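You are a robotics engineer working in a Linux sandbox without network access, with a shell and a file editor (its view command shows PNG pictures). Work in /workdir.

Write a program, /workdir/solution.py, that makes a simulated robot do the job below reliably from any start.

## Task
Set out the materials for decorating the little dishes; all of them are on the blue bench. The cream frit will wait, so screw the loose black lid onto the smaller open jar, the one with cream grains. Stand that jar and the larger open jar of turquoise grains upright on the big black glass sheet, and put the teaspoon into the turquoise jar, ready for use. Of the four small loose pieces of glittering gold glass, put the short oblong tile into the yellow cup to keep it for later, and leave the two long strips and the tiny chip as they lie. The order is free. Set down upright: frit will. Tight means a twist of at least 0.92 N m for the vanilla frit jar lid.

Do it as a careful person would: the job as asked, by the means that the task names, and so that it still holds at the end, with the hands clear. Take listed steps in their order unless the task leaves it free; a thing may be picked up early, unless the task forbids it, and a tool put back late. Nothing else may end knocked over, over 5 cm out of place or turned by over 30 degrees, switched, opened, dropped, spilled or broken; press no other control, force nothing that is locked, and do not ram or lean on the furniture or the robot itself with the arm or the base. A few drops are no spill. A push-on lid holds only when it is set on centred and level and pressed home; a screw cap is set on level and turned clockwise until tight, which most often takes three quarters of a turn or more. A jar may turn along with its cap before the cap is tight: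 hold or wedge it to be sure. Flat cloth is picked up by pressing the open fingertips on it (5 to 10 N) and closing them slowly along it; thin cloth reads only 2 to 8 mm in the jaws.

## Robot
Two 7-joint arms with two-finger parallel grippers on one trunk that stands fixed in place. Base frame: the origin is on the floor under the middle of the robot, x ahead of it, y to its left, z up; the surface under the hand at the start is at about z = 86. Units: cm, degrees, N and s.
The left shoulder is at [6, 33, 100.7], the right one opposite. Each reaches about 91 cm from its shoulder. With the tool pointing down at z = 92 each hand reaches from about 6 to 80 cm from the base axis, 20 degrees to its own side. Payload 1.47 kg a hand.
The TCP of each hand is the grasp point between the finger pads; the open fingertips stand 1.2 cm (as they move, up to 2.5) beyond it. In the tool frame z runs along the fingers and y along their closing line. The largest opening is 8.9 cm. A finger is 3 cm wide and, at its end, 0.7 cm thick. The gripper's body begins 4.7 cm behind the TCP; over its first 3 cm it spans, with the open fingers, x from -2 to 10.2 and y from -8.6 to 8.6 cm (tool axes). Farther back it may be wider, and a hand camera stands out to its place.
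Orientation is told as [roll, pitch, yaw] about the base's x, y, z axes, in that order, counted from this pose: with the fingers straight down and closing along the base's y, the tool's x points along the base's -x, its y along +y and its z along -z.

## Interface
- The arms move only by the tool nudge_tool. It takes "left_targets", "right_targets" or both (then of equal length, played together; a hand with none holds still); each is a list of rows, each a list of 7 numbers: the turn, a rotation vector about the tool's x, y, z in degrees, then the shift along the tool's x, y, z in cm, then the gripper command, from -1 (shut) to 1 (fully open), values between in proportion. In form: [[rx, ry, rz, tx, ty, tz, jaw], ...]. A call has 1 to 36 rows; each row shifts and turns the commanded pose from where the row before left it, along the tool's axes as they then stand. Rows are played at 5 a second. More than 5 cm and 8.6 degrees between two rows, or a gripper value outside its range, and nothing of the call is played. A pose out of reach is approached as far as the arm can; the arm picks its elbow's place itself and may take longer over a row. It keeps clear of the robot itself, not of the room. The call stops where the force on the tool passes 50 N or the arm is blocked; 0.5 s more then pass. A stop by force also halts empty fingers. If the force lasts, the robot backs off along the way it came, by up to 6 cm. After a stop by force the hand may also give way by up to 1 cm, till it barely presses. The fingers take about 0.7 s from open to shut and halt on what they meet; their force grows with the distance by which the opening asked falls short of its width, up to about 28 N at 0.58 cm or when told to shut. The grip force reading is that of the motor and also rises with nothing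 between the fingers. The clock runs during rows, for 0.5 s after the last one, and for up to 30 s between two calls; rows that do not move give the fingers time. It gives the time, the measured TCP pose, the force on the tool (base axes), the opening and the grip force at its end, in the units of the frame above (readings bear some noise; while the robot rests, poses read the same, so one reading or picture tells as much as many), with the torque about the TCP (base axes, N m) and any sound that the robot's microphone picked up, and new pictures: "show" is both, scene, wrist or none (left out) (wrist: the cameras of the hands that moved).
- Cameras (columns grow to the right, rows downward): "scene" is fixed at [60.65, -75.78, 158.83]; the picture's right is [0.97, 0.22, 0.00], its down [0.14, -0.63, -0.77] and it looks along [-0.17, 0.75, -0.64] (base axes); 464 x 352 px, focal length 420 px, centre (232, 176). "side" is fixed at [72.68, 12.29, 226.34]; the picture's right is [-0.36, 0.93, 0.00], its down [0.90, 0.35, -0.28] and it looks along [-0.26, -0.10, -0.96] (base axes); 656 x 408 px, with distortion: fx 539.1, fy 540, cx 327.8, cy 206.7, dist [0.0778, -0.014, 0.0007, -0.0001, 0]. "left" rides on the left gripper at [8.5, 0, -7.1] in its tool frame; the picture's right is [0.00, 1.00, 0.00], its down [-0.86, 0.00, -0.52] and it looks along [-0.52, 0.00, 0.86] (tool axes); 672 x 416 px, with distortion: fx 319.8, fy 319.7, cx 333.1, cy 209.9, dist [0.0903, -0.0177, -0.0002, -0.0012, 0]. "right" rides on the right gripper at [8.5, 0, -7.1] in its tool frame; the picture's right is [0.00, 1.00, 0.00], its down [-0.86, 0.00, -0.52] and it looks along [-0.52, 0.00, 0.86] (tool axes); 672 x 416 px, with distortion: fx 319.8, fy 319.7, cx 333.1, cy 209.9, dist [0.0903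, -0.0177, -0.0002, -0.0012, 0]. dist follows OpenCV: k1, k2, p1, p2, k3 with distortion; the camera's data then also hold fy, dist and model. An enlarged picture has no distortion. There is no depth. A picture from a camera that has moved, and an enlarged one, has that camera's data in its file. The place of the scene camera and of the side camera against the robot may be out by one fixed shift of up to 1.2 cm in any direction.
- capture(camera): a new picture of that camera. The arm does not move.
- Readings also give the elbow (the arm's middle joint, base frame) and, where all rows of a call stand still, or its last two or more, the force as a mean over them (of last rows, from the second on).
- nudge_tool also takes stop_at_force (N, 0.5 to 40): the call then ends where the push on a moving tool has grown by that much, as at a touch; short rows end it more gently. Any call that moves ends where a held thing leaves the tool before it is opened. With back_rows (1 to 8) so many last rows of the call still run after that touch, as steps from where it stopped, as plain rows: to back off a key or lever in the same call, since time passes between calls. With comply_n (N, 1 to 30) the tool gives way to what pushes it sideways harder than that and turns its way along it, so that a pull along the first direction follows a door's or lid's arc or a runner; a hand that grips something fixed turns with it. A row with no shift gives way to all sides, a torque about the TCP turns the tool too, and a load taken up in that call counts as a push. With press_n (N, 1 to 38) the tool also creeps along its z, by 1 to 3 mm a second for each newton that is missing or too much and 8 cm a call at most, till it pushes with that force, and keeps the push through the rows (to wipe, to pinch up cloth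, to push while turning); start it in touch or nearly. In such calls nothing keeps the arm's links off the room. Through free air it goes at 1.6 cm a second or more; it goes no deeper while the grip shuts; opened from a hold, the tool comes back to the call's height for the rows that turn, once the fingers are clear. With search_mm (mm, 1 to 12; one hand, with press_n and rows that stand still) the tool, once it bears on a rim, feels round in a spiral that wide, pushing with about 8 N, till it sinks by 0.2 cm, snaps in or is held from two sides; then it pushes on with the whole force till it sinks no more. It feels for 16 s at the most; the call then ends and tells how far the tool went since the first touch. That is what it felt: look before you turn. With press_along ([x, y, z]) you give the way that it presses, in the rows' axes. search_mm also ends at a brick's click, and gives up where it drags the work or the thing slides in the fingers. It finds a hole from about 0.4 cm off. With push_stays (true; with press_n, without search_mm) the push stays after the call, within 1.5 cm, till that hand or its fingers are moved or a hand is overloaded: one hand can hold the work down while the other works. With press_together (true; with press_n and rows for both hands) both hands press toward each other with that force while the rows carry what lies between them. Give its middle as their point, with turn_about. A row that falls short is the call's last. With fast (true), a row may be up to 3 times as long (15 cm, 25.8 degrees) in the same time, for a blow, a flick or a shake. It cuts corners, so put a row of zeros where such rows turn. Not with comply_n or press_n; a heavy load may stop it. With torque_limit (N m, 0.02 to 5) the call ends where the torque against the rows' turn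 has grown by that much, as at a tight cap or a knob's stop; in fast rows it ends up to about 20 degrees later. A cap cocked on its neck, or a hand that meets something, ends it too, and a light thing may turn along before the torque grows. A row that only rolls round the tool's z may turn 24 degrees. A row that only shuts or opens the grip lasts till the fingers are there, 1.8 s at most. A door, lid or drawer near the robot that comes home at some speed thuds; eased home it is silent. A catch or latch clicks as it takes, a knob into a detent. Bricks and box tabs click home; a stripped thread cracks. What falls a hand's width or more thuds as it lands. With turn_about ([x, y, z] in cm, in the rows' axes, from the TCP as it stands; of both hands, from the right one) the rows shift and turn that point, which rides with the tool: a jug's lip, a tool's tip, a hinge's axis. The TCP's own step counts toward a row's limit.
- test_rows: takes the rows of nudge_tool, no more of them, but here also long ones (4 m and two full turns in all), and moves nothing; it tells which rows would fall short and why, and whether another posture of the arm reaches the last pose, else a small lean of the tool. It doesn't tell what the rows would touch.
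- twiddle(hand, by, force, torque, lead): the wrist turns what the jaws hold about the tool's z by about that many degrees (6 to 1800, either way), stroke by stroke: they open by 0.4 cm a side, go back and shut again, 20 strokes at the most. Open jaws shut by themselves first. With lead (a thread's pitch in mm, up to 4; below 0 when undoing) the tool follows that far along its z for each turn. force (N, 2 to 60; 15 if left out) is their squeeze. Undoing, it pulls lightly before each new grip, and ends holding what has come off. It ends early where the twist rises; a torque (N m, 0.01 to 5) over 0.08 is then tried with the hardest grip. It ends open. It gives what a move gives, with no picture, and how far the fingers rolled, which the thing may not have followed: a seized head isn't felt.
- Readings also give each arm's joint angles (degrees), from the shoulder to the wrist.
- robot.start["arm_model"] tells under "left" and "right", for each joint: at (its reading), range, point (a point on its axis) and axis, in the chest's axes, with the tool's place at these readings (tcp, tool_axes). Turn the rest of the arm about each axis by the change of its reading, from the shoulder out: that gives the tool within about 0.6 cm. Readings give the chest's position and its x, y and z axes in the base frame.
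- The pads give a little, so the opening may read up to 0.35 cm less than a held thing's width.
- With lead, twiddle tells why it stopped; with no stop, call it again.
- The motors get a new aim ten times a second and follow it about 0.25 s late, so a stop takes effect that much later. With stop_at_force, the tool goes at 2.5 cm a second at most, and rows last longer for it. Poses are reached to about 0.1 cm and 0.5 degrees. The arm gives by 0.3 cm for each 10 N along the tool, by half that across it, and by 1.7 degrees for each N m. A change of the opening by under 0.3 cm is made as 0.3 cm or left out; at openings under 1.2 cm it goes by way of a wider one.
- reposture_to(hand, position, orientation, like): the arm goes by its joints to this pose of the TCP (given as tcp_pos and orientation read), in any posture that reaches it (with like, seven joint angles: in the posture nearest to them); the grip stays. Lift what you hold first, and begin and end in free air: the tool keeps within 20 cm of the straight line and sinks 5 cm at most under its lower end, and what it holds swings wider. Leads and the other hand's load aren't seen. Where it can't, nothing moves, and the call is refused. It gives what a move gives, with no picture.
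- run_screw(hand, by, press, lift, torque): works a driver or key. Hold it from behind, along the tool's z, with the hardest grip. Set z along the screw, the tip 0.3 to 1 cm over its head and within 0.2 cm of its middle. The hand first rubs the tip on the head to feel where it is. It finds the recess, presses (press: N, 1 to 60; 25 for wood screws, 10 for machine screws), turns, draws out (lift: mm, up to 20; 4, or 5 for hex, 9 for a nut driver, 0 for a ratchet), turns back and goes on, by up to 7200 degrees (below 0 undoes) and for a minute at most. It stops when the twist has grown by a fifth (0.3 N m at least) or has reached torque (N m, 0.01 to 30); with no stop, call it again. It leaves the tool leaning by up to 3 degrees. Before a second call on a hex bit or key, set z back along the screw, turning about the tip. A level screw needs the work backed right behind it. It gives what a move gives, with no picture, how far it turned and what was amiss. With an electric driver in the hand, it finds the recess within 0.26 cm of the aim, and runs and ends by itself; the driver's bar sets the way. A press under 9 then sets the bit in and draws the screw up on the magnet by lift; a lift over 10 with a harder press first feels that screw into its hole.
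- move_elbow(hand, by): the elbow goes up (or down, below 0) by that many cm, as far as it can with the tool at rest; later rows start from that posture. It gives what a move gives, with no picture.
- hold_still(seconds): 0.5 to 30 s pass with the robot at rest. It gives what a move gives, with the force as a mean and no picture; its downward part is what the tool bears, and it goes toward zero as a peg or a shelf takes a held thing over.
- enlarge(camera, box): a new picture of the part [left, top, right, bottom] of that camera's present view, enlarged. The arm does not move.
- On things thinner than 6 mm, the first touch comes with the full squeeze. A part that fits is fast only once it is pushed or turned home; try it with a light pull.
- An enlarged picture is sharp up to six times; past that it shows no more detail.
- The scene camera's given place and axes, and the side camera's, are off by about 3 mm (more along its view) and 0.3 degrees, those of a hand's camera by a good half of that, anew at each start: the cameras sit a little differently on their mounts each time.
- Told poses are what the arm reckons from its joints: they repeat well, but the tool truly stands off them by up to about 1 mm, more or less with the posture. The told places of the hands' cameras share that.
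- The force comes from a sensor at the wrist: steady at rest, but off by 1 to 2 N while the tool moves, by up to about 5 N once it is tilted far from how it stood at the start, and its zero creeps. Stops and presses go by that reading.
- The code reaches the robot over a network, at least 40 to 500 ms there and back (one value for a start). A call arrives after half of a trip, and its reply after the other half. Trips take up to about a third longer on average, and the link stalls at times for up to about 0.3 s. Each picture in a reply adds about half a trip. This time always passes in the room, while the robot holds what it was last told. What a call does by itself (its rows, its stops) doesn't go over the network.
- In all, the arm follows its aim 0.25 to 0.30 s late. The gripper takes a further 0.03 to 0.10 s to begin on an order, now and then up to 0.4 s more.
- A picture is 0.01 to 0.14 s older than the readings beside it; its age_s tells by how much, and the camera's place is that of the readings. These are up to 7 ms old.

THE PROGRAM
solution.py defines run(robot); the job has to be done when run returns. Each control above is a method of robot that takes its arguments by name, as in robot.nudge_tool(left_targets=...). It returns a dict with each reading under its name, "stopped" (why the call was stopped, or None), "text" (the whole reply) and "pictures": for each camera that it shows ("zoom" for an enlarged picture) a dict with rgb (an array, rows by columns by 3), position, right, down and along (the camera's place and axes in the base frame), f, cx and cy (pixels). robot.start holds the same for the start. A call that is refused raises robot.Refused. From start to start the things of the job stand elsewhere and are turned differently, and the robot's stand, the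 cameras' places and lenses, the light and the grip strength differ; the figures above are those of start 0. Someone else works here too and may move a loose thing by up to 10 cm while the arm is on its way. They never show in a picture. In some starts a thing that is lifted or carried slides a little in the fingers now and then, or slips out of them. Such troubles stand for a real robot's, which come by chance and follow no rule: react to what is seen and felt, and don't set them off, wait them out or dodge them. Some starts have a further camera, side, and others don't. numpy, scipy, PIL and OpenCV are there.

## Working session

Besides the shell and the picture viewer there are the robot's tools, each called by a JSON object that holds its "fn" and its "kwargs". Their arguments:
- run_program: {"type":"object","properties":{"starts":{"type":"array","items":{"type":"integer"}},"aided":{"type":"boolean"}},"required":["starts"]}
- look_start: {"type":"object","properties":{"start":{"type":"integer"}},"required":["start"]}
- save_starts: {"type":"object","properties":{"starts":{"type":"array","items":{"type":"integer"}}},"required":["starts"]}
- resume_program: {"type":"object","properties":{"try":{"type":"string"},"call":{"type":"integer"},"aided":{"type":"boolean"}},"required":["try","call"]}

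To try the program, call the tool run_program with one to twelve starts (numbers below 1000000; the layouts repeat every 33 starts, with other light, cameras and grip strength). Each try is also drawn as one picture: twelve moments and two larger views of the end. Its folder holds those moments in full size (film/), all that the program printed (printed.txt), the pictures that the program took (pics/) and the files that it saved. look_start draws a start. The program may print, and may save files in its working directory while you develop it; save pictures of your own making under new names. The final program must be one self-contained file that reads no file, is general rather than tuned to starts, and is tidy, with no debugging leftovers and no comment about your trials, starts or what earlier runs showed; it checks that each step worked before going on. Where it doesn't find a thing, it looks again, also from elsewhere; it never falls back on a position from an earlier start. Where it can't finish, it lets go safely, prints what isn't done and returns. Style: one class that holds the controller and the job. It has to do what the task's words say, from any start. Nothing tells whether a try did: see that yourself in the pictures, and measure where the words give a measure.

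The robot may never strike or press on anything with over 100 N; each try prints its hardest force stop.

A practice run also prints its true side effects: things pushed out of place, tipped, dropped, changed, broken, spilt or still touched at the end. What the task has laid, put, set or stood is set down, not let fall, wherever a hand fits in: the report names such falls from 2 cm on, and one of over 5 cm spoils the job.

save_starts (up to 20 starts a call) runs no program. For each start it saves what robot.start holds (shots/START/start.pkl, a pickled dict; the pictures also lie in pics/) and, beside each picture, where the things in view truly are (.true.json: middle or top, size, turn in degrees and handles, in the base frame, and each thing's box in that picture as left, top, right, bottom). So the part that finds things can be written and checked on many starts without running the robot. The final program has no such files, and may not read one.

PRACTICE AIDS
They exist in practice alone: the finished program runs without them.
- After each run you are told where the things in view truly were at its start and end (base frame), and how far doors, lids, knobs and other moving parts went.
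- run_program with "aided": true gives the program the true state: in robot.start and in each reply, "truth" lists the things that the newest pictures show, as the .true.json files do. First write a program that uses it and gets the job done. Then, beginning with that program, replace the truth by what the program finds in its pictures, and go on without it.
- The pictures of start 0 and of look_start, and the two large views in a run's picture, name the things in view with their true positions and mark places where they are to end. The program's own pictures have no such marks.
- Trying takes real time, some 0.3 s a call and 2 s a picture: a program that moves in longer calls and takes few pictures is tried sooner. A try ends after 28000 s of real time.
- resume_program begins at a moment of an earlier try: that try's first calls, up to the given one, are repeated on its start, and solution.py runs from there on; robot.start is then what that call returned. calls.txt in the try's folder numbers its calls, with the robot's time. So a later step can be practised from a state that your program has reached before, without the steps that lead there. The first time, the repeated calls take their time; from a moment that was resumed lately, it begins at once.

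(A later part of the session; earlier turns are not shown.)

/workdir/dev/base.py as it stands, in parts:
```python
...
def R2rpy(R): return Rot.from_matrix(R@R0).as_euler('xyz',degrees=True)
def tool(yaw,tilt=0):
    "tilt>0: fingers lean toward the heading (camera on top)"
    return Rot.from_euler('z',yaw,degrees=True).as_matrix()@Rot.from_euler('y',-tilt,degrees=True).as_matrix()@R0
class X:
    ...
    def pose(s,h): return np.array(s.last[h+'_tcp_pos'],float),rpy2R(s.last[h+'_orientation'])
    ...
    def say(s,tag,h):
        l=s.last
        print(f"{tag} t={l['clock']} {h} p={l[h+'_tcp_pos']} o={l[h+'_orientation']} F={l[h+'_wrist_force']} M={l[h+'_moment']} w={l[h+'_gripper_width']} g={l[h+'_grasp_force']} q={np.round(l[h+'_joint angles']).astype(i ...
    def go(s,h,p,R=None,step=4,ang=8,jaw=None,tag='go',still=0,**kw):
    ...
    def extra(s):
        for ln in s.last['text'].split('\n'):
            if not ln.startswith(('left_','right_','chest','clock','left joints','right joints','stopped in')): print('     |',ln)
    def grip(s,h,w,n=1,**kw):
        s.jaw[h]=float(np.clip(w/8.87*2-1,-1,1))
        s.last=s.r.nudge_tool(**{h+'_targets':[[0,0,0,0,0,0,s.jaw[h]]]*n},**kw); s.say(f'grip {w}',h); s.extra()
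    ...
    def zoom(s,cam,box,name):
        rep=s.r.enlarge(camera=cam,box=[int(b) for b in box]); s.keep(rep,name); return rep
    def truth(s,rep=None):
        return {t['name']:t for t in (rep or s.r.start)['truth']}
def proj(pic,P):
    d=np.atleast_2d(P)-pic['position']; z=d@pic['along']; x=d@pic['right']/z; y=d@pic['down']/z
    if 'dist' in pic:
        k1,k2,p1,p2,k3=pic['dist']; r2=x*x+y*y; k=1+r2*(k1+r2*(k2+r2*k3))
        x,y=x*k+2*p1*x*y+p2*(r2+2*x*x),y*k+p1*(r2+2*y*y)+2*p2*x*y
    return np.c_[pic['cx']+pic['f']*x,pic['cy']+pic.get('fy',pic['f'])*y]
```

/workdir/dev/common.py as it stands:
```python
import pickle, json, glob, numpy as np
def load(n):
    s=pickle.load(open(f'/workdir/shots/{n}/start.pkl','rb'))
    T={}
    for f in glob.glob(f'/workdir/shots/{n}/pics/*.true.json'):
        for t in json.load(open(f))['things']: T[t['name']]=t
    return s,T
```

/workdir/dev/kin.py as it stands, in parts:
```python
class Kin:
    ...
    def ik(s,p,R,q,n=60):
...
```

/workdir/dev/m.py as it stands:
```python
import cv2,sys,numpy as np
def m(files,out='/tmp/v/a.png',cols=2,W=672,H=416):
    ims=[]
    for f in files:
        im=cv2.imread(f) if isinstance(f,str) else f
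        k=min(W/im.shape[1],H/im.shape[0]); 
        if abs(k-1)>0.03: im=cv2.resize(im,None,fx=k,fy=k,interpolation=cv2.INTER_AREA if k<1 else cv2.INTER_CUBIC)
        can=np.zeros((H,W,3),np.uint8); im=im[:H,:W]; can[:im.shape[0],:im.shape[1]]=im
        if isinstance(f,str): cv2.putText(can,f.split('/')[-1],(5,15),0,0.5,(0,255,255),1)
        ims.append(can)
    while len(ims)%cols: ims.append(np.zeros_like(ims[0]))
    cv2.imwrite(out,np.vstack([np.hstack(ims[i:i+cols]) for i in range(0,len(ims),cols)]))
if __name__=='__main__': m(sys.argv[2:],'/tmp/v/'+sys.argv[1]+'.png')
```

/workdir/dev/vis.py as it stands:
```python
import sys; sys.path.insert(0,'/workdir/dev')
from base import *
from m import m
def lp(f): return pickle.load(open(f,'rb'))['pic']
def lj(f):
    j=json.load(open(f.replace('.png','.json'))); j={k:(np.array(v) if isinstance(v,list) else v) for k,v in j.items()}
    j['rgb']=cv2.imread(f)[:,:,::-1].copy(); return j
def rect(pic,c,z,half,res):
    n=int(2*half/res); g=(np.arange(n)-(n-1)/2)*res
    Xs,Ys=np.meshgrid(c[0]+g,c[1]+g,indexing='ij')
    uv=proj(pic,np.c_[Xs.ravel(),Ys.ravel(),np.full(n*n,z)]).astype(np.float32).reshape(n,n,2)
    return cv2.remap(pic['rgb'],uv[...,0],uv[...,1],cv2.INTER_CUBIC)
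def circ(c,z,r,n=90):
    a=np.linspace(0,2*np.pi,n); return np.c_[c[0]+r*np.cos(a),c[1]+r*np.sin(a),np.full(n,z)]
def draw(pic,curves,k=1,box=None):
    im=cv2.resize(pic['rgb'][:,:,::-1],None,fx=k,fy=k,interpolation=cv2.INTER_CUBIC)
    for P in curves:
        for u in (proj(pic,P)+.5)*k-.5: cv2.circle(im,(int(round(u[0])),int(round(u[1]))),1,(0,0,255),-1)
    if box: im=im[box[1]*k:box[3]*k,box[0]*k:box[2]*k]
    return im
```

```bash
cd /workdir; R=runs/008_start1; head -16 $R/printed.txt | cut -c1-200; python3 - <<'E'
import sys; sys.path.insert(0,'/workdir/dev')
from vis import *
import glob
R='/workdir/runs/008_start1/'
rs=sorted(glob.glob(R+'pics/*right.png'))
p=lp('/workdir/runs/003_start2/handz_zoom.pkl')
c=np.array([66.29,13.67,97.1]); cur=[]
for xx in range(-8,11,2): cur.append(np.array([c+[-xx,0,z] for z in np.arange(-2,20,.5)]))
for zz in range(0,20,4): cur.append(np.array([c+[-xx,0,zz] for xx in np.arange(-8,10,.5)]))
m([draw(p,cur,2,(100,130,436,400))]+[lp(R+n+'_zoom.pkl')['rgb'][:,:,::-1] for n in ('e','h20','h0')],H=540)
E
```

```text
go [ 58.14 -11.61 101.  ] t=166.7 right p=[58.22,-11.74,101.07] o=[-0.1,-42.0,-39.8] F=[0.0,0.2,0.2] M=[0.01,0.02,-0.01] w=0.81 g=28.0 q=[60,10,-27,109,-44,58,-83] stop=None
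touch [ 58.26 -11.71  96.  ] t=170.4 right p=[58.24,-11.76,98.61] o=[-0.2,-42.0,-39.8] F=[-0.5,0.1,0.9] M=[0.04,0.01,0.03] w=0.81 g=28.2 q=[60,11,-26,111,-44,56,-81] stop=stopped in row 14 (right hand
    [('turquoise frit jar', [58.6, -12.0, 91.8], 103.0, 0, [86.3, 97.3]), ('teaspoon', [59.0, -12.5, 94.6], 140.0, 72, [87.8, 101.5])]
grip 1.6 t=172.1 right p=[58.25,-11.76,98.62] o=[-0.2,-42.0,-39.8] F=[-0.2,-0.2,0.1] M=[0.02,-0.03,0.04] w=1.59 g=0.1 q=[60,11,-26,111,-44,56,-81] stop=None
    [('turquoise frit jar', [58.6, -12.0, 91.8], 103.0, 0, [86.3, 97.3]), ('teaspoon', [59.5, -12.9, 94.6], 140.0, 65, [88.0, 101.3])]
go [ 54.14  -8.32 104.56] t=174.8 right p=[54.12,-8.39,104.59] o=[-0.1,-41.9,-39.8] F=[-0.1,-0.1,0.0] M=[0.01,-0.02,0.01] w=1.59 g=0.0 q=[64,6,-22,107,-43,68,-82] stop=None
    [('turquoise frit jar', [58.6, -12.0, 91.8], 103.0, 0, [86.3, 97.3]), ('teaspoon', [59.5, -12.9, 94.6], 140.0, 65, [88.0, 101.3])]
go [ 45 -20 110] t=177.7 right p=[44.98,-20.1,110.05] o=[0.4,0.1,-89.8] F=[0.0,-0.1,-0.1] M=[0.01,0.01,0.01] w=8.88 g=0.1 q=[54,-16,-30,109,-8,84,-65] stop=None
    [('turquoise frit jar', [58.6, -12.0, 91.8], 103.0, 0, [86.3, 97.3]), ('teaspoon', [59.5, -12.9, 94.6], 140.0, 65, [88.0, 101.3])]
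go [ 42 -12  99] t=181.0 right p=[42.06,-12.08,98.99] o=[0.2,69.9,-89.7] F=[0.1,-0.3,-0.2] M=[0.01,0.0,0.02] w=8.88 g=0.1 q=[81,-44,-73,147,43,42,-113] stop=None
go [ 42 -12  95] t=183.4 right p=[42.02,-12.03,94.96] o=[0.4,69.9,-89.7] F=[0.2,-0.4,-0.2] M=[0.04,0.01,0.03] w=8.88 g=0.0 q=[87,-44,-81,148,44,39,-119] stop=None
touch20 [ 42 -12  88] t=189.1 right p=[42.09,-12.03,88.32] o=[0.4,69.7,-89.7] F=[0.2,-0.3,-0.2] M=[0.03,0.01,0.05] w=8.88 g=0.1 q=[99,-48,-96,148,43,32,-128] stop=stopped in row 24 (right hand): the f
go [ 42 -12  99] t=191.0 right p=[42.05,-12.15,99.07] o=[0.1,80.0,-89.9] F=[0.5,-0.6,-0.3] M=[0.03,0.01,0.07] w=8.88 g=0.1 q=[86,-52,-81,148,45,42,-120] stop=None
go [ 42 -12  95] t=193.4 right p=[41.97,-12.06,95.09] o=[0.2,80.2,-89.7] F=[0.1,-0.2,-0.2] M=[0.01,0.0,0.03] w=8.88 g=0.0 q=[91,-53,-89,148,46,40,-126] stop=None
touch10 [ 42 -12  88] t=197.9 right p=[41.94,-12.06,90.04] o=[0.1,80.1,-89.8] F=[0.3,0.0,-0.2] M=[0.01,0.0,0.05] w=8.88 g=0.0 q=[97,-57,-99,148,43,37,-132] stop=stopped in row 19 (right hand): the for
go [ 42 -12  99] t=199.4 right p=[41.96,-12.02,99.07] o=[0.4,85.1,-89.8] F=[0.3,-0.2,0.1] M=[-0.03,0.0,0.05] w=8.88 g=0.1 q=[88,-57,-85,148,46,41,-124] stop=None
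```

View /tmp/v/a.png

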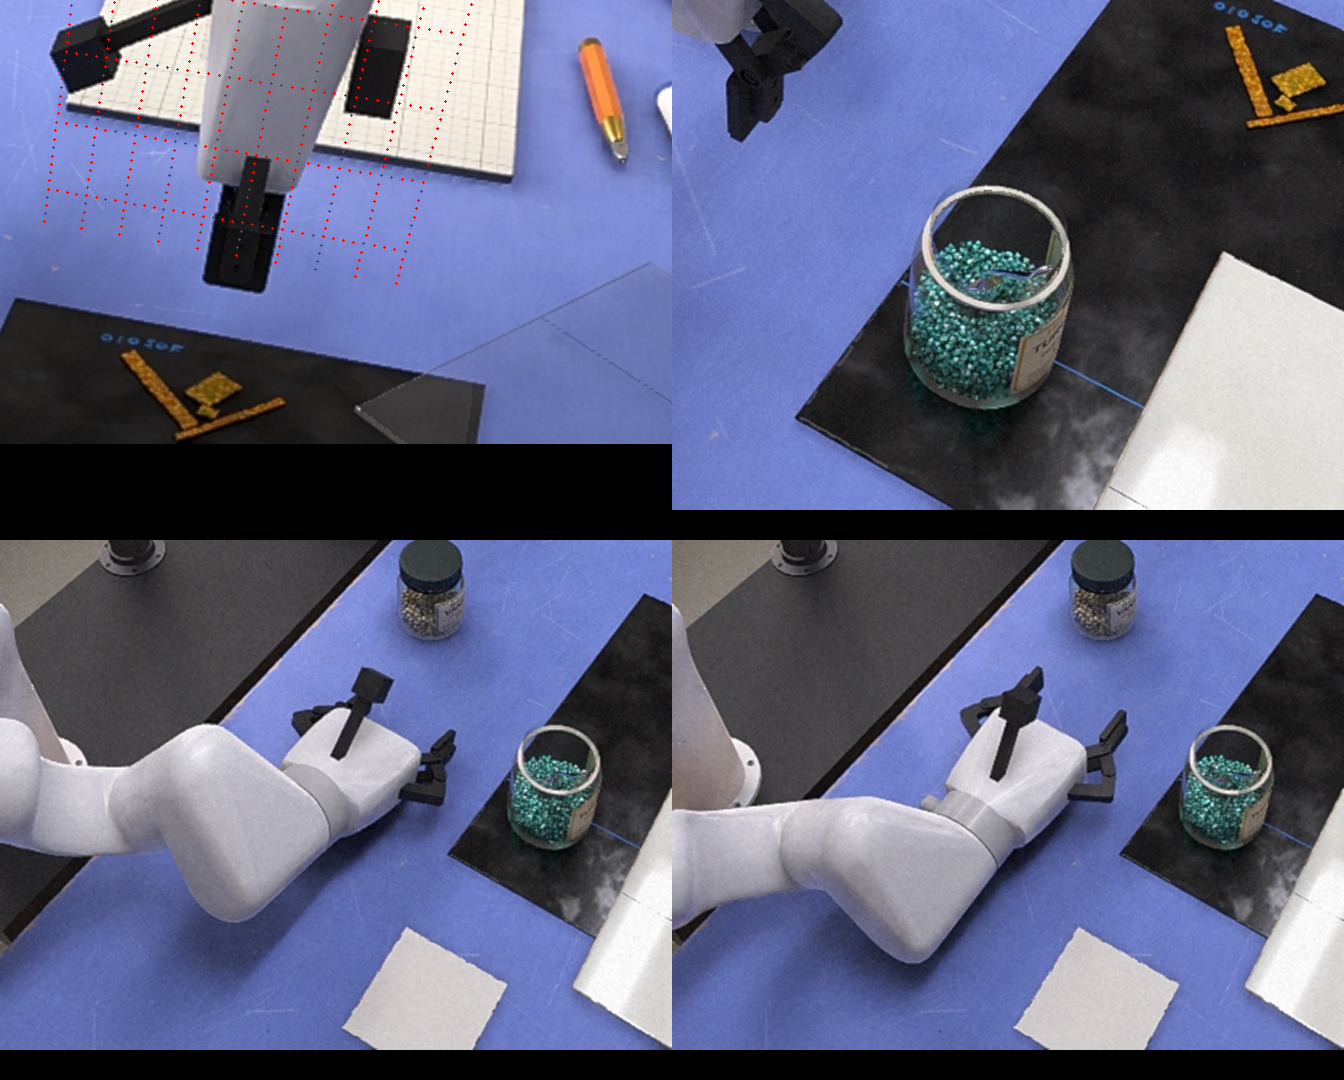

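```bash
cd /workdir; cat > dev/e7.py <<'E'
def aim(head,lean=0): return tool(head+180,-lean)
def run(robot):
    x=X(robot); x.jaw['right']=-1
    def st(cam='left',keys=('van',)):
        rep=robot.capture(camera=cam); T=x.truth(rep)
        print('   ',[(k,T[k]['centre'],T[k]['yaw'],T[k]['tilt'],T[k]['foot_top_z']) for k in T if k.startswith(keys)]); return rep
    def zm(c,name,h=32):
        u=proj(sc,np.array(c,float))[0]; x.zoom('scene',[max(0,u[0]-h*1.3),u[1]-h,u[0]+h*1.3,u[1]+h],name)
    sc=robot.capture(camera='scene')['pictures']['scene']
    x.grip('right',1.6,n=2)
    x.go('right',x.cmd['right'][0]+[0,0,10],step=2)
    x.go('right',[40,-15,110],aim(90,0),jaw=1)
    k=Kin(robot.start if 'arm_model' in robot.start else pickle.load(open('/workdir/shots/1/start.pkl','rb')),'right')
    j=np.array([35.6,3.2,0]); R=aim(90,85)
    p=j+[0,-9,100]
    q=k.ik(p,R,[46,13,-30,141,104,81,-151]); print(q)
    x.last=robot.reposture_to(hand='right',position=p.tolist(),orientation=R2rpy(R).tolist(),like=q.tolist()); x.say('rep','right'); x.extra(); print(x.last['right_elbow'])
    x.cmd['right']=x.pose('right')
    x.go('right',j+[0,-9,91.4],R,step=2,stop_at_force=8)
    x.go('right',j+[0,0,91.4],R,step=1,stop_at_force=5); print(x.last['right_elbow'])
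    x.grip('right',0,n=3)
    x.cmd['left']=x.pose('left')
    x.go('left',[40,20,110],tool(190)); x.go('left',[35.6,10,108],tool(290));x.go('left',j+[0,0,106],tool(290))
    x.grip('left',8)
    x.go('left',j+[0,0,95.7],tool(290),step=1,stop_at_force=8)
    zm(j+[0,0,95],'a',60)
    x.grip('left',0,n=3); st()
    for i in range(14):
        x.last=robot.nudge_tool(left_targets=[[0,0,1,0,0,0,-1]]*3+[[0,0,0,0,0,0,-1]]*2); x.say('turn','left'); x.extra()
        print('      R',x.last['right_moment'],x.last['right_wrist_force'],x.last['right_gripper_width'])
        if i%3==2: st()
        if x.last['stopped']: break
    zm(j+[0,0,95],'b',60)
E
cat dev/base.py dev/kin.py dev/e7.py > solution.py
```

```text
(no output)
```

{"fn": "resume_program", "kwargs": {"try": "007_start1", "call": 103, "aided": true}}

```text
start 1: the program ran to its end; ended at 227 s after 35 calls; force stops 0; side effects: frit vanilla is still touched; frit vanilla/cap is still touched; picture: runs/009_start1/film.png
truly, at the start (base frame, cm): dichroic glass tile middle [66.3, 13.7, 86.4], turned -123.0 degrees; frit cup middle [38.6, 40.0, 88.8], turned 88.0 degrees; vanilla frit jar middle [35.0, 3.8, 90.5], turned -54.0 degrees; big black glass sheet middle [66.4, -0.7, 86.1], turned -90.0 degrees; turquoise frit jar middle [40.7, -19.1, 91.5], turned 102.0 degrees; teaspoon middle [38.2, -33.1, 86.7], turned 136.0 degrees; vanilla frit jar lid middle [41.0, 14.0, 86.8], turned -90.0 degrees
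truly, at the end (base frame, cm): dichroic glass tile middle [66.3, 13.7, 86.4], turned -123.0 degrees; frit cup middle [38.6, 40.0, 88.8], turned 88.0 degrees; vanilla frit jar middle [35.5, 2.9, 90.5], turned 79.0 degrees; big black glass sheet middle [66.4, -0.7, 86.1], turned -90.0 degrees; turquoise frit jar middle [58.6, -12.0, 91.8], turned 103.0 degrees; teaspoon middle [60.4, -12.7, 95.1], turned 157.0 degrees; vanilla frit jar lid middle [35.5, 2.9, 94.6], turned 121.0 degrees; wide dichroic glass strip middle [63.5, 12.9, 86.4], turned 129.0 degrees; thin dichroic glass strip middle [67.5, 11.5, 86.4], turned 45.0 degrees; white glass square middle [58.5, -33.5, 86.1], turned -88.0 degrees
[-0.2,-1.0,0.4] M=[-0.09,0.02,0.93] w=6.62 g=27.9 q=[28,-9,16,128,3,61,143] stop=None
      R [0.14, 0.03, -0.89] [0.2, 0.7, 0.9] 7.33
turn t=209.9 left p=[35.62,3.14,95.7] o=[0.1,-0.1,-82.9] F=[0.0,-1.5,0.3] M=[-0.01,0.05,1.09] w=6.62 g=27.1 q=[28,-9,16,128,3,60,140] stop=None
      R [0.05, -0.03, -1.08] [0.0, 1.4, 2.1] 7.33
turn t=211.7 left p=[35.62,3.17,95.7] o=[0.1,-0.2,-85.9] F=[-0.5,-0.9,0.4] M=[0.01,-0.02,1.24] w=6.62 g=27.9 q=[28,-9,16,128,3,60,137] stop=None
      R [0.01, 0.02, -1.2] [0.7, 1.4, 1.0] 7.33
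    [('vanilla frit jar', [35.6, 3.2, 90.5], 93.0, 0, [86.0, 95.0]), ('vanilla frit jar lid', [35.6, 3.2, 94.6], 138.0, 0, [93.8, 95.4])]
turn t=213.8 left p=[35.58,3.19,95.71] o=[0.1,-0.2,-89.2] F=[1.7,0.9,0.6] M=[0.07,0.07,0.97] w=6.59 g=26.2 q=[29,-9,16,128,3,60,134] stop=None
      R [-0.02, -0.08, -0.96] [-0.6, -0.4, 2.3] 7.33
turn t=215.6 left p=[35.64,3.2,95.74] o=[0.1,-0.2,-91.7] F=[0.4,0.2,0.4] M=[0.0,-0.01,1.31] w=6.59 g=26.3 q=[29,-9,16,128,3,60,131] stop=None
      R [0.08, 0.01, -1.28] [-0.8, 0.1, 1.5] 7.33
turn t=217.4 left p=[35.61,3.29,95.73] o=[0.1,-0.1,-94.3] F=[2.6,1.0,0.3] M=[0.05,0.0,1.38] w=6.55 g=26.0 q=[29,-9,15,128,3,60,128] stop=None
      R [0.0, -0.05, -1.36] [-1.4, -0.7, 2.7] 7.33
    [('vanilla frit jar', [35.6, 3.1, 90.5], 93.0, 0, [86.0, 95.0]), ('vanilla frit jar lid', [35.6, 3.1, 94.6], 135.0, 0, [93.8, 95.4])]
turn t=219.5 left p=[35.62,3.2,95.73] o=[0.1,-0.2,-97.6] F=[1.4,-0.6,0.2] M=[0.0,0.06,1.38] w=6.55 g=25.4 q=[29,-9,15,128,3,60,125] stop=None
      R [-0.02, -0.02, -1.36] [-1.3, -0.3, 2.7] 7.33
turn t=221.2 left p=[35.64,3.16,95.73] o=[0.1,0.0,-100.6] F=[2.4,-0.3,0.4] M=[-0.01,-0.01,1.27] w=6.55 g=25.2 q=[29,-9,15,128,3,60,122] stop=None
      R [-0.07, -0.05, -1.25] [-0.8, 0.6, 1.8] 7.36
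turn t=223.1 left p=[35.58,3.15,95.73] o=[0.1,-0.2,-103.7] F=[1.8,-2.6,0.4] M=[0.02,0.08,1.2] w=6.55 g=24.9 q=[30,-9,15,128,3,60,119] stop=None
      R [-0.08, -0.07, -1.17] [-1.7, 1.7, 1.3] 7.33
    [('vanilla frit jar', [35.5, 2.9, 90.5], 86.0, 0, [86.0, 95.0]), ('vanilla frit jar lid', [35.5, 2.9, 94.6], 127.0, 0, [93.8, 95.4])]
turn t=225.2 left p=[35.57,3.13,95.75] o=[0.2,-0.3,-107.6] F=[2.1,-2.3,0.3] M=[-0.06,0.04,0.89] w=6.55 g=25.9 q=[30,-9,15,128,3,60,115] stop=None
      R [-0.05, -0.03, -0.86] [-2.1, 1.8, 0.8] 7.29
turn t=226.9 left p=[35.57,3.05,95.74] o=[0.2,-0.1,-110.4] F=[1.3,-2.9,0.2] M=[-0.06,0.01,0.87] w=6.55 g=25.5 q=[30,-9,15,128,3,60,113] stop=None
      R [-0.07, 0.0, -0.86] [-1.3, 3.2, 0.1] 7.33
```

```bash
cd /workdir; R=runs/009_start1; head -32 $R/printed.txt | cut -c1-200; python3 - <<'E'
import sys; sys.path.insert(0,'/workdir/dev')
from vis import *
R='/workdir/runs/009_start1/'
m([lp(R+n+'_zoom.pkl')['rgb'][:,:,::-1] for n in 'ab'],H=510)
E
```

```text
grip 1.6 t=166.5 right p=[57.7,-11.26,98.82] o=[0.2,-55.0,-40.1] F=[-0.4,0.0,0.2] M=[0.01,-0.03,0.02] w=1.59 g=0.1 q=[66,12,-27,113,-59,60,-67] stop=None
go [ 57.67 -11.16 108.82] t=168.3 right p=[57.59,-11.23,108.81] o=[0.2,-55.0,-40.1] F=[-0.4,0.4,0.1] M=[-0.03,-0.05,0.0] w=1.59 g=0.1 q=[66,6,-26,106,-56,69,-78] stop=None
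go [ 40 -15 110] t=171.2 right p=[39.95,-15.1,110.02] o=[-0.1,-0.1,-89.8] F=[0.3,0.0,-0.1] M=[0.0,0.05,0.0] w=8.88 g=0.0 q=[63,-21,-28,113,-10,86,-53] stop=None
[  43.99553721  -17.25486711  -35.10098141  156.15063001   88.89384453
   72.09894611 -142.14270852]
rep t=174.1 right p=[35.62,-5.82,100.03] o=[0.8,85.1,-89.1] F=[0.1,-0.4,-0.1] M=[0.01,0.01,0.01] w=8.88 g=0.0 q=[44,-17,-35,156,89,72,-142] stop=None
[4.8, -38.31, 130.0]
go [35.6 -5.8 91.4] t=178.3 right p=[35.56,-5.82,91.38] o=[0.6,85.1,-89.7] F=[0.3,-0.1,-0.1] M=[-0.01,-0.01,0.04] w=8.88 g=0.1 q=[44,5,-37,155,96,85,-158] stop=None
go [35.6  3.2 91.4] t=182.8 right p=[35.53,3.24,91.36] o=[0.4,85.0,-89.8] F=[0.2,-0.2,-0.1] M=[-0.01,0.0,0.03] w=8.88 g=0.1 q=[52,8,-27,150,113,79,-158] stop=None
[13.3, -27.62, 129.08]
grip 0 t=184.3 right p=[35.55,3.24,91.36] o=[0.1,85.0,-90.1] F=[0.0,-0.3,-0.2] M=[0.01,0.0,0.01] w=7.33 g=28.2 q=[52,8,-27,150,113,79,-158] stop=None
go [ 40  20 110] t=187.5 left p=[40.01,20.0,109.95] o=[-0.1,-0.2,-169.7] F=[0.4,-0.1,0.5] M=[0.02,0.07,0.0] w=8.88 g=0.0 q=[38,-22,-13,116,-5,86,36] stop=None
go [ 35.6  10.  108. ] t=190.9 left p=[35.57,9.91,108.02] o=[-0.1,0.2,-69.7] F=[0.1,-0.2,0.6] M=[0.03,0.04,-0.01] w=8.88 g=0.0 q=[26,-20,10,118,3,82,145] stop=None
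go [ 35.6   3.2 106. ] t=192.1 left p=[35.51,3.11,106.03] o=[-0.1,0.2,-69.9] F=[0.4,-0.2,0.4] M=[0.02,0.05,-0.01] w=8.88 g=0.1 q=[28,-12,16,114,3,78,153] stop=None
grip 8 t=193.3 left p=[35.51,3.16,106.01] o=[-0.1,0.1,-69.9] F=[0.3,-0.1,0.3] M=[0.01,0.04,0.0] w=7.99 g=0.0 q=[28,-12,16,114,3,78,152] stop=None
go [35.6  3.2 95.7] t=198.2 left p=[35.54,3.15,95.67] o=[-0.1,0.2,-69.9] F=[0.2,-0.3,0.3] M=[0.05,0.03,0.0] w=7.99 g=0.1 q=[28,-9,17,128,3,61,153] stop=None
grip 0 t=200.4 left p=[35.59,3.15,95.72] o=[0.1,0.1,-69.9] F=[0.1,-0.2,0.5] M=[0.05,0.0,-0.01] w=6.62 g=28.0 q=[28,-9,17,128,3,61,153] stop=None
    [('vanilla frit jar', [35.6, 3.2, 90.5], 95.0, 0, [86.0, 95.0]), ('vanilla frit jar lid', [35.6, 3.2, 94.6], 153.0, 0, [93.8, 95.4])]
turn t=202.5 left p=[35.61,3.16,95.71] o=[0.1,0.1,-72.2] F=[-0.1,-0.1,0.4] M=[-0.08,-0.01,0.44] w=6.62 g=27.6 q=[28,-9,17,128,3,61,151] stop=None
      R [0.17, 0.07, -0.41] [0.0, 0.2, -0.2] 7.33
turn t=204.3 left p=[35.62,3.14,95.71] o=[0.1,0.1,-75.1] F=[0.4,-1.8,0.3] M=[-0.04,0.02,0.58] w=6.62 g=27.8 q=[28,-9,17,128,3,61,148] stop=None
      R [0.1, -0.06, -0.62] [-0.4, 0.6, 1.2] 7.33
turn t=206.1 left p=[35.62,3.14,95.71] o=[0.1,0.0,-77.7] F=[0.4,-1.8,0.3] M=[0.01,0.05,0.73] w=6.62 g=27.9 q=[28,-9,16,128,3,61,145] stop=None
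      R [0.01, -0.03, -0.73] [0.0, 0.9, 1.8] 7.33
    [('vanilla frit jar', [35.6, 3.2, 90.5], 94.0, 0, [86.0, 95.0]), ('vanilla frit jar lid', [35.6, 3.2, 94.6], 145.0, 0, [93.8, 95.4])]
turn t=208.2 left p=[35.62,3.14,95.71] o=[0.1,0.0,-80.3] F=[-0.2,-1.0,0.4] M=[-0.09,0.02,0.93] w=6.62 g=27.9 q=[28,-9,16,128,3,61,143] stop=None
      R [0.14, 0.03, -0.89] [0.2, 0.7, 0.9] 7.33
turn t=209.9 left p=[35.62,3.14,95.7] o=[0.1,-0.1,-82.9] F=[0.0,-1.5,0.3] M=[-0.01,0.05,1.09] w=6.62 g=27.1 q=[28,-9,16,128,3,60,140] stop=None
      R [0.05, -0.03, -1.08] [0.0, 1.4, 2.1] 7.33
turn t=211.7 left p=[35.62,3.17,95.7] o=[0.1,-0.2,-85.9] F=[-0.5,-0.9,0.4] M=[0.01,-0.02,1.24] w=6.62 g=27.9 q=[28,-9,16,128,3,60,137] stop=None
      R [0.01, 0.02, -1.2] [0.7, 1.4, 1.0] 7.33
    [('vanilla frit jar', [35.6, 3.2, 90.5], 93.0, 0, [86.0, 95.0]), ('vanilla frit jar lid', [35.6, 3.2, 94.6], 138.0, 0, [93.8, 95.4])]
```

View /tmp/v/a.png

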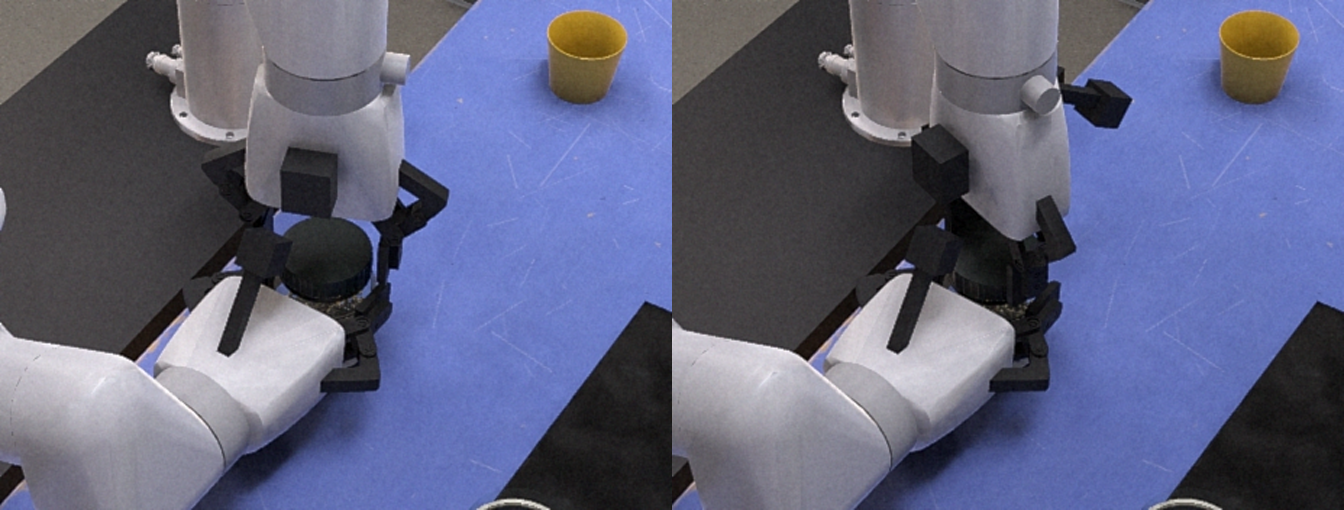

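```bash
cd /workdir; cat > /tmp/t.py <<'E'
import sys; sys.path.insert(0,'/workdir/dev')
from vis import *
from common import load
def feats(pic):
    im=cv2.GaussianBlur(pic['rgb'].astype(np.float32),(0,0),0.7)+8
    blue=(im[...,2]>1.15*im[...,0])&(im[...,2]>1.15*im[...,1])&(im[...,2]>60)
    b=np.median(im[blue],axis=0); l=np.log(im/b)
    return np.dstack([l[...,0]-l[...,2],l[...,1]-l[...,2],l[...,2]]),b
S={}
B=[]
for n in range(40):
    s,T=load(n)
    for cam in('left','right'):
        pic=s['pictures'][cam]; F,b=feats(pic); B.append(b)
        def add(k,P):
            u=proj(pic,P)
            if u.min()<3 or u[:,0].max()>668 or u[:,1].max()>255: return
            u=np.round(u).astype(int); S.setdefault(k,[]).append(np.percentile(F[u[:,1],u[:,0]],[20,50,80],axis=0))
        def disc(c,z,r): return np.vstack([circ(c,z,q,30) for q in np.linspace(r/4,r,4)])
        add('cup',disc(T['frit cup']['centre'],90.5,2.2))
        add('tq',disc(T['turquoise frit jar']['centre'],90,2.6))
        add('tqring',circ(T['turquoise frit jar']['centre'],95.25,3.41))
        add('va',disc(T['vanilla frit jar']['centre'],89,2.4))
        add('varing',circ(T['vanilla frit jar']['centre'],93.2,3.12))
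        if 'vanilla frit jar lid' in T: add('lid',disc(T['vanilla frit jar lid']['centre'],87.6,2.8))
        c=np.array(T['big black glass sheet']['centre']); add('sheet',disc(c+[-10,0,0],86.3,2.5))
        t=T['teaspoon']; d=np.array([np.cos(np.radians(t['yaw'])),np.sin(np.radians(t['yaw'])),0])
        add('bowl',disc(t['centre']+4.7*d,87,1.0)); add('handle',np.array([t['centre']+q*d+[0,0,-.2] for q in np.linspace(-6.5,0,20)]))
        u=proj(pic,T['dichroic glass tile']['centre'])[0].round().astype(int)
        if 0<u[0]<672 and u[1]<416 and F[u[1],u[0],0]>1.2: S.setdefault('gold',[]).append(np.tile(F[u[1],u[0]],(3,1)))
np.set_printoptions(precision=2,suppress=True)
print(np.percentile(B,[0,50,100],axis=0))
for k,v in S.items():
    v=np.array(v); print(k,len(v),'med:',v[:,1].min(0),np.median(v[:,1],0),v[:,1].max(0),' p20',np.median(v[:,0],0),' p80',np.median(v[:,2],0))
E
python3 /tmp/t.py
```

```text
[[ 64.11  73.69 114.94]
 [ 98.99 113.46 175.3 ]
 [136.02 152.83 232.34]]
cup 41 med: [ 1.12  0.82 -2.34] [ 2.21  1.8  -2.16] [ 2.44  1.94 -0.93]  p20 [ 1.99  1.57 -2.37]  p80 [ 2.33  1.89 -1.81]
tq 69 med: [-0.03  0.42 -0.81] [ 0.14  0.48 -0.55] [ 0.5   0.54 -0.28]  p20 [ 0.03  0.44 -0.69]  p80 [ 0.36  0.5  -0.39]
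tqring 59 med: [ 0.18  0.25 -0.33] [ 0.5   0.4  -0.17] [ 0.63  0.5  -0.07]  p20 [ 0.38  0.3  -0.28]  p80 [ 0.59  0.49 -0.09]
va 74 med: [ 0.66  0.52 -0.94] [ 0.76  0.57 -0.76] [ 0.93  0.69 -0.61]  p20 [ 0.65  0.51 -0.92]  p80 [ 0.85  0.64 -0.6 ]
varing 71 med: [ 0.08  0.1  -1.02] [ 0.37  0.32 -0.78] [ 0.64  0.51 -0.47]  p20 [ 0.14  0.14 -0.96]  p80 [ 0.61  0.49 -0.58]
lid 78 med: [ 0.46  0.39 -1.2 ] [ 0.51  0.44 -0.88] [ 0.55  0.49 -0.56]  p20 [ 0.5   0.43 -0.91]  p80 [ 0.52  0.44 -0.83]
sheet 64 med: [ 0.49  0.38 -2.02] [ 0.58  0.43 -1.89] [ 0.75  0.5  -1.58]  p20 [ 0.54  0.4  -2.15]  p80 [ 0.62  0.46 -1.73]
gold 69 med: [ 1.64  1.26 -2.44] [ 2.31  1.88 -2.01] [ 2.67  2.22 -1.42]  p20 [ 2.31  1.88 -2.01]  p80 [ 2.31  1.88 -2.01]
bowl 42 med: [ 0.56  0.41 -1.  ] [ 0.63  0.46 -0.73] [ 0.68  0.5  -0.41]  p20 [ 0.6   0.44 -0.89]  p80 [ 0.65  0.48 -0.53]
handle 46 med: [ 0.13  0.08 -0.88] [ 0.52  0.36 -0.57] [0.62 0.46 0.15]  p20 [ 0.41  0.26 -0.7 ]  p80 [ 0.58  0.42 -0.44]
```

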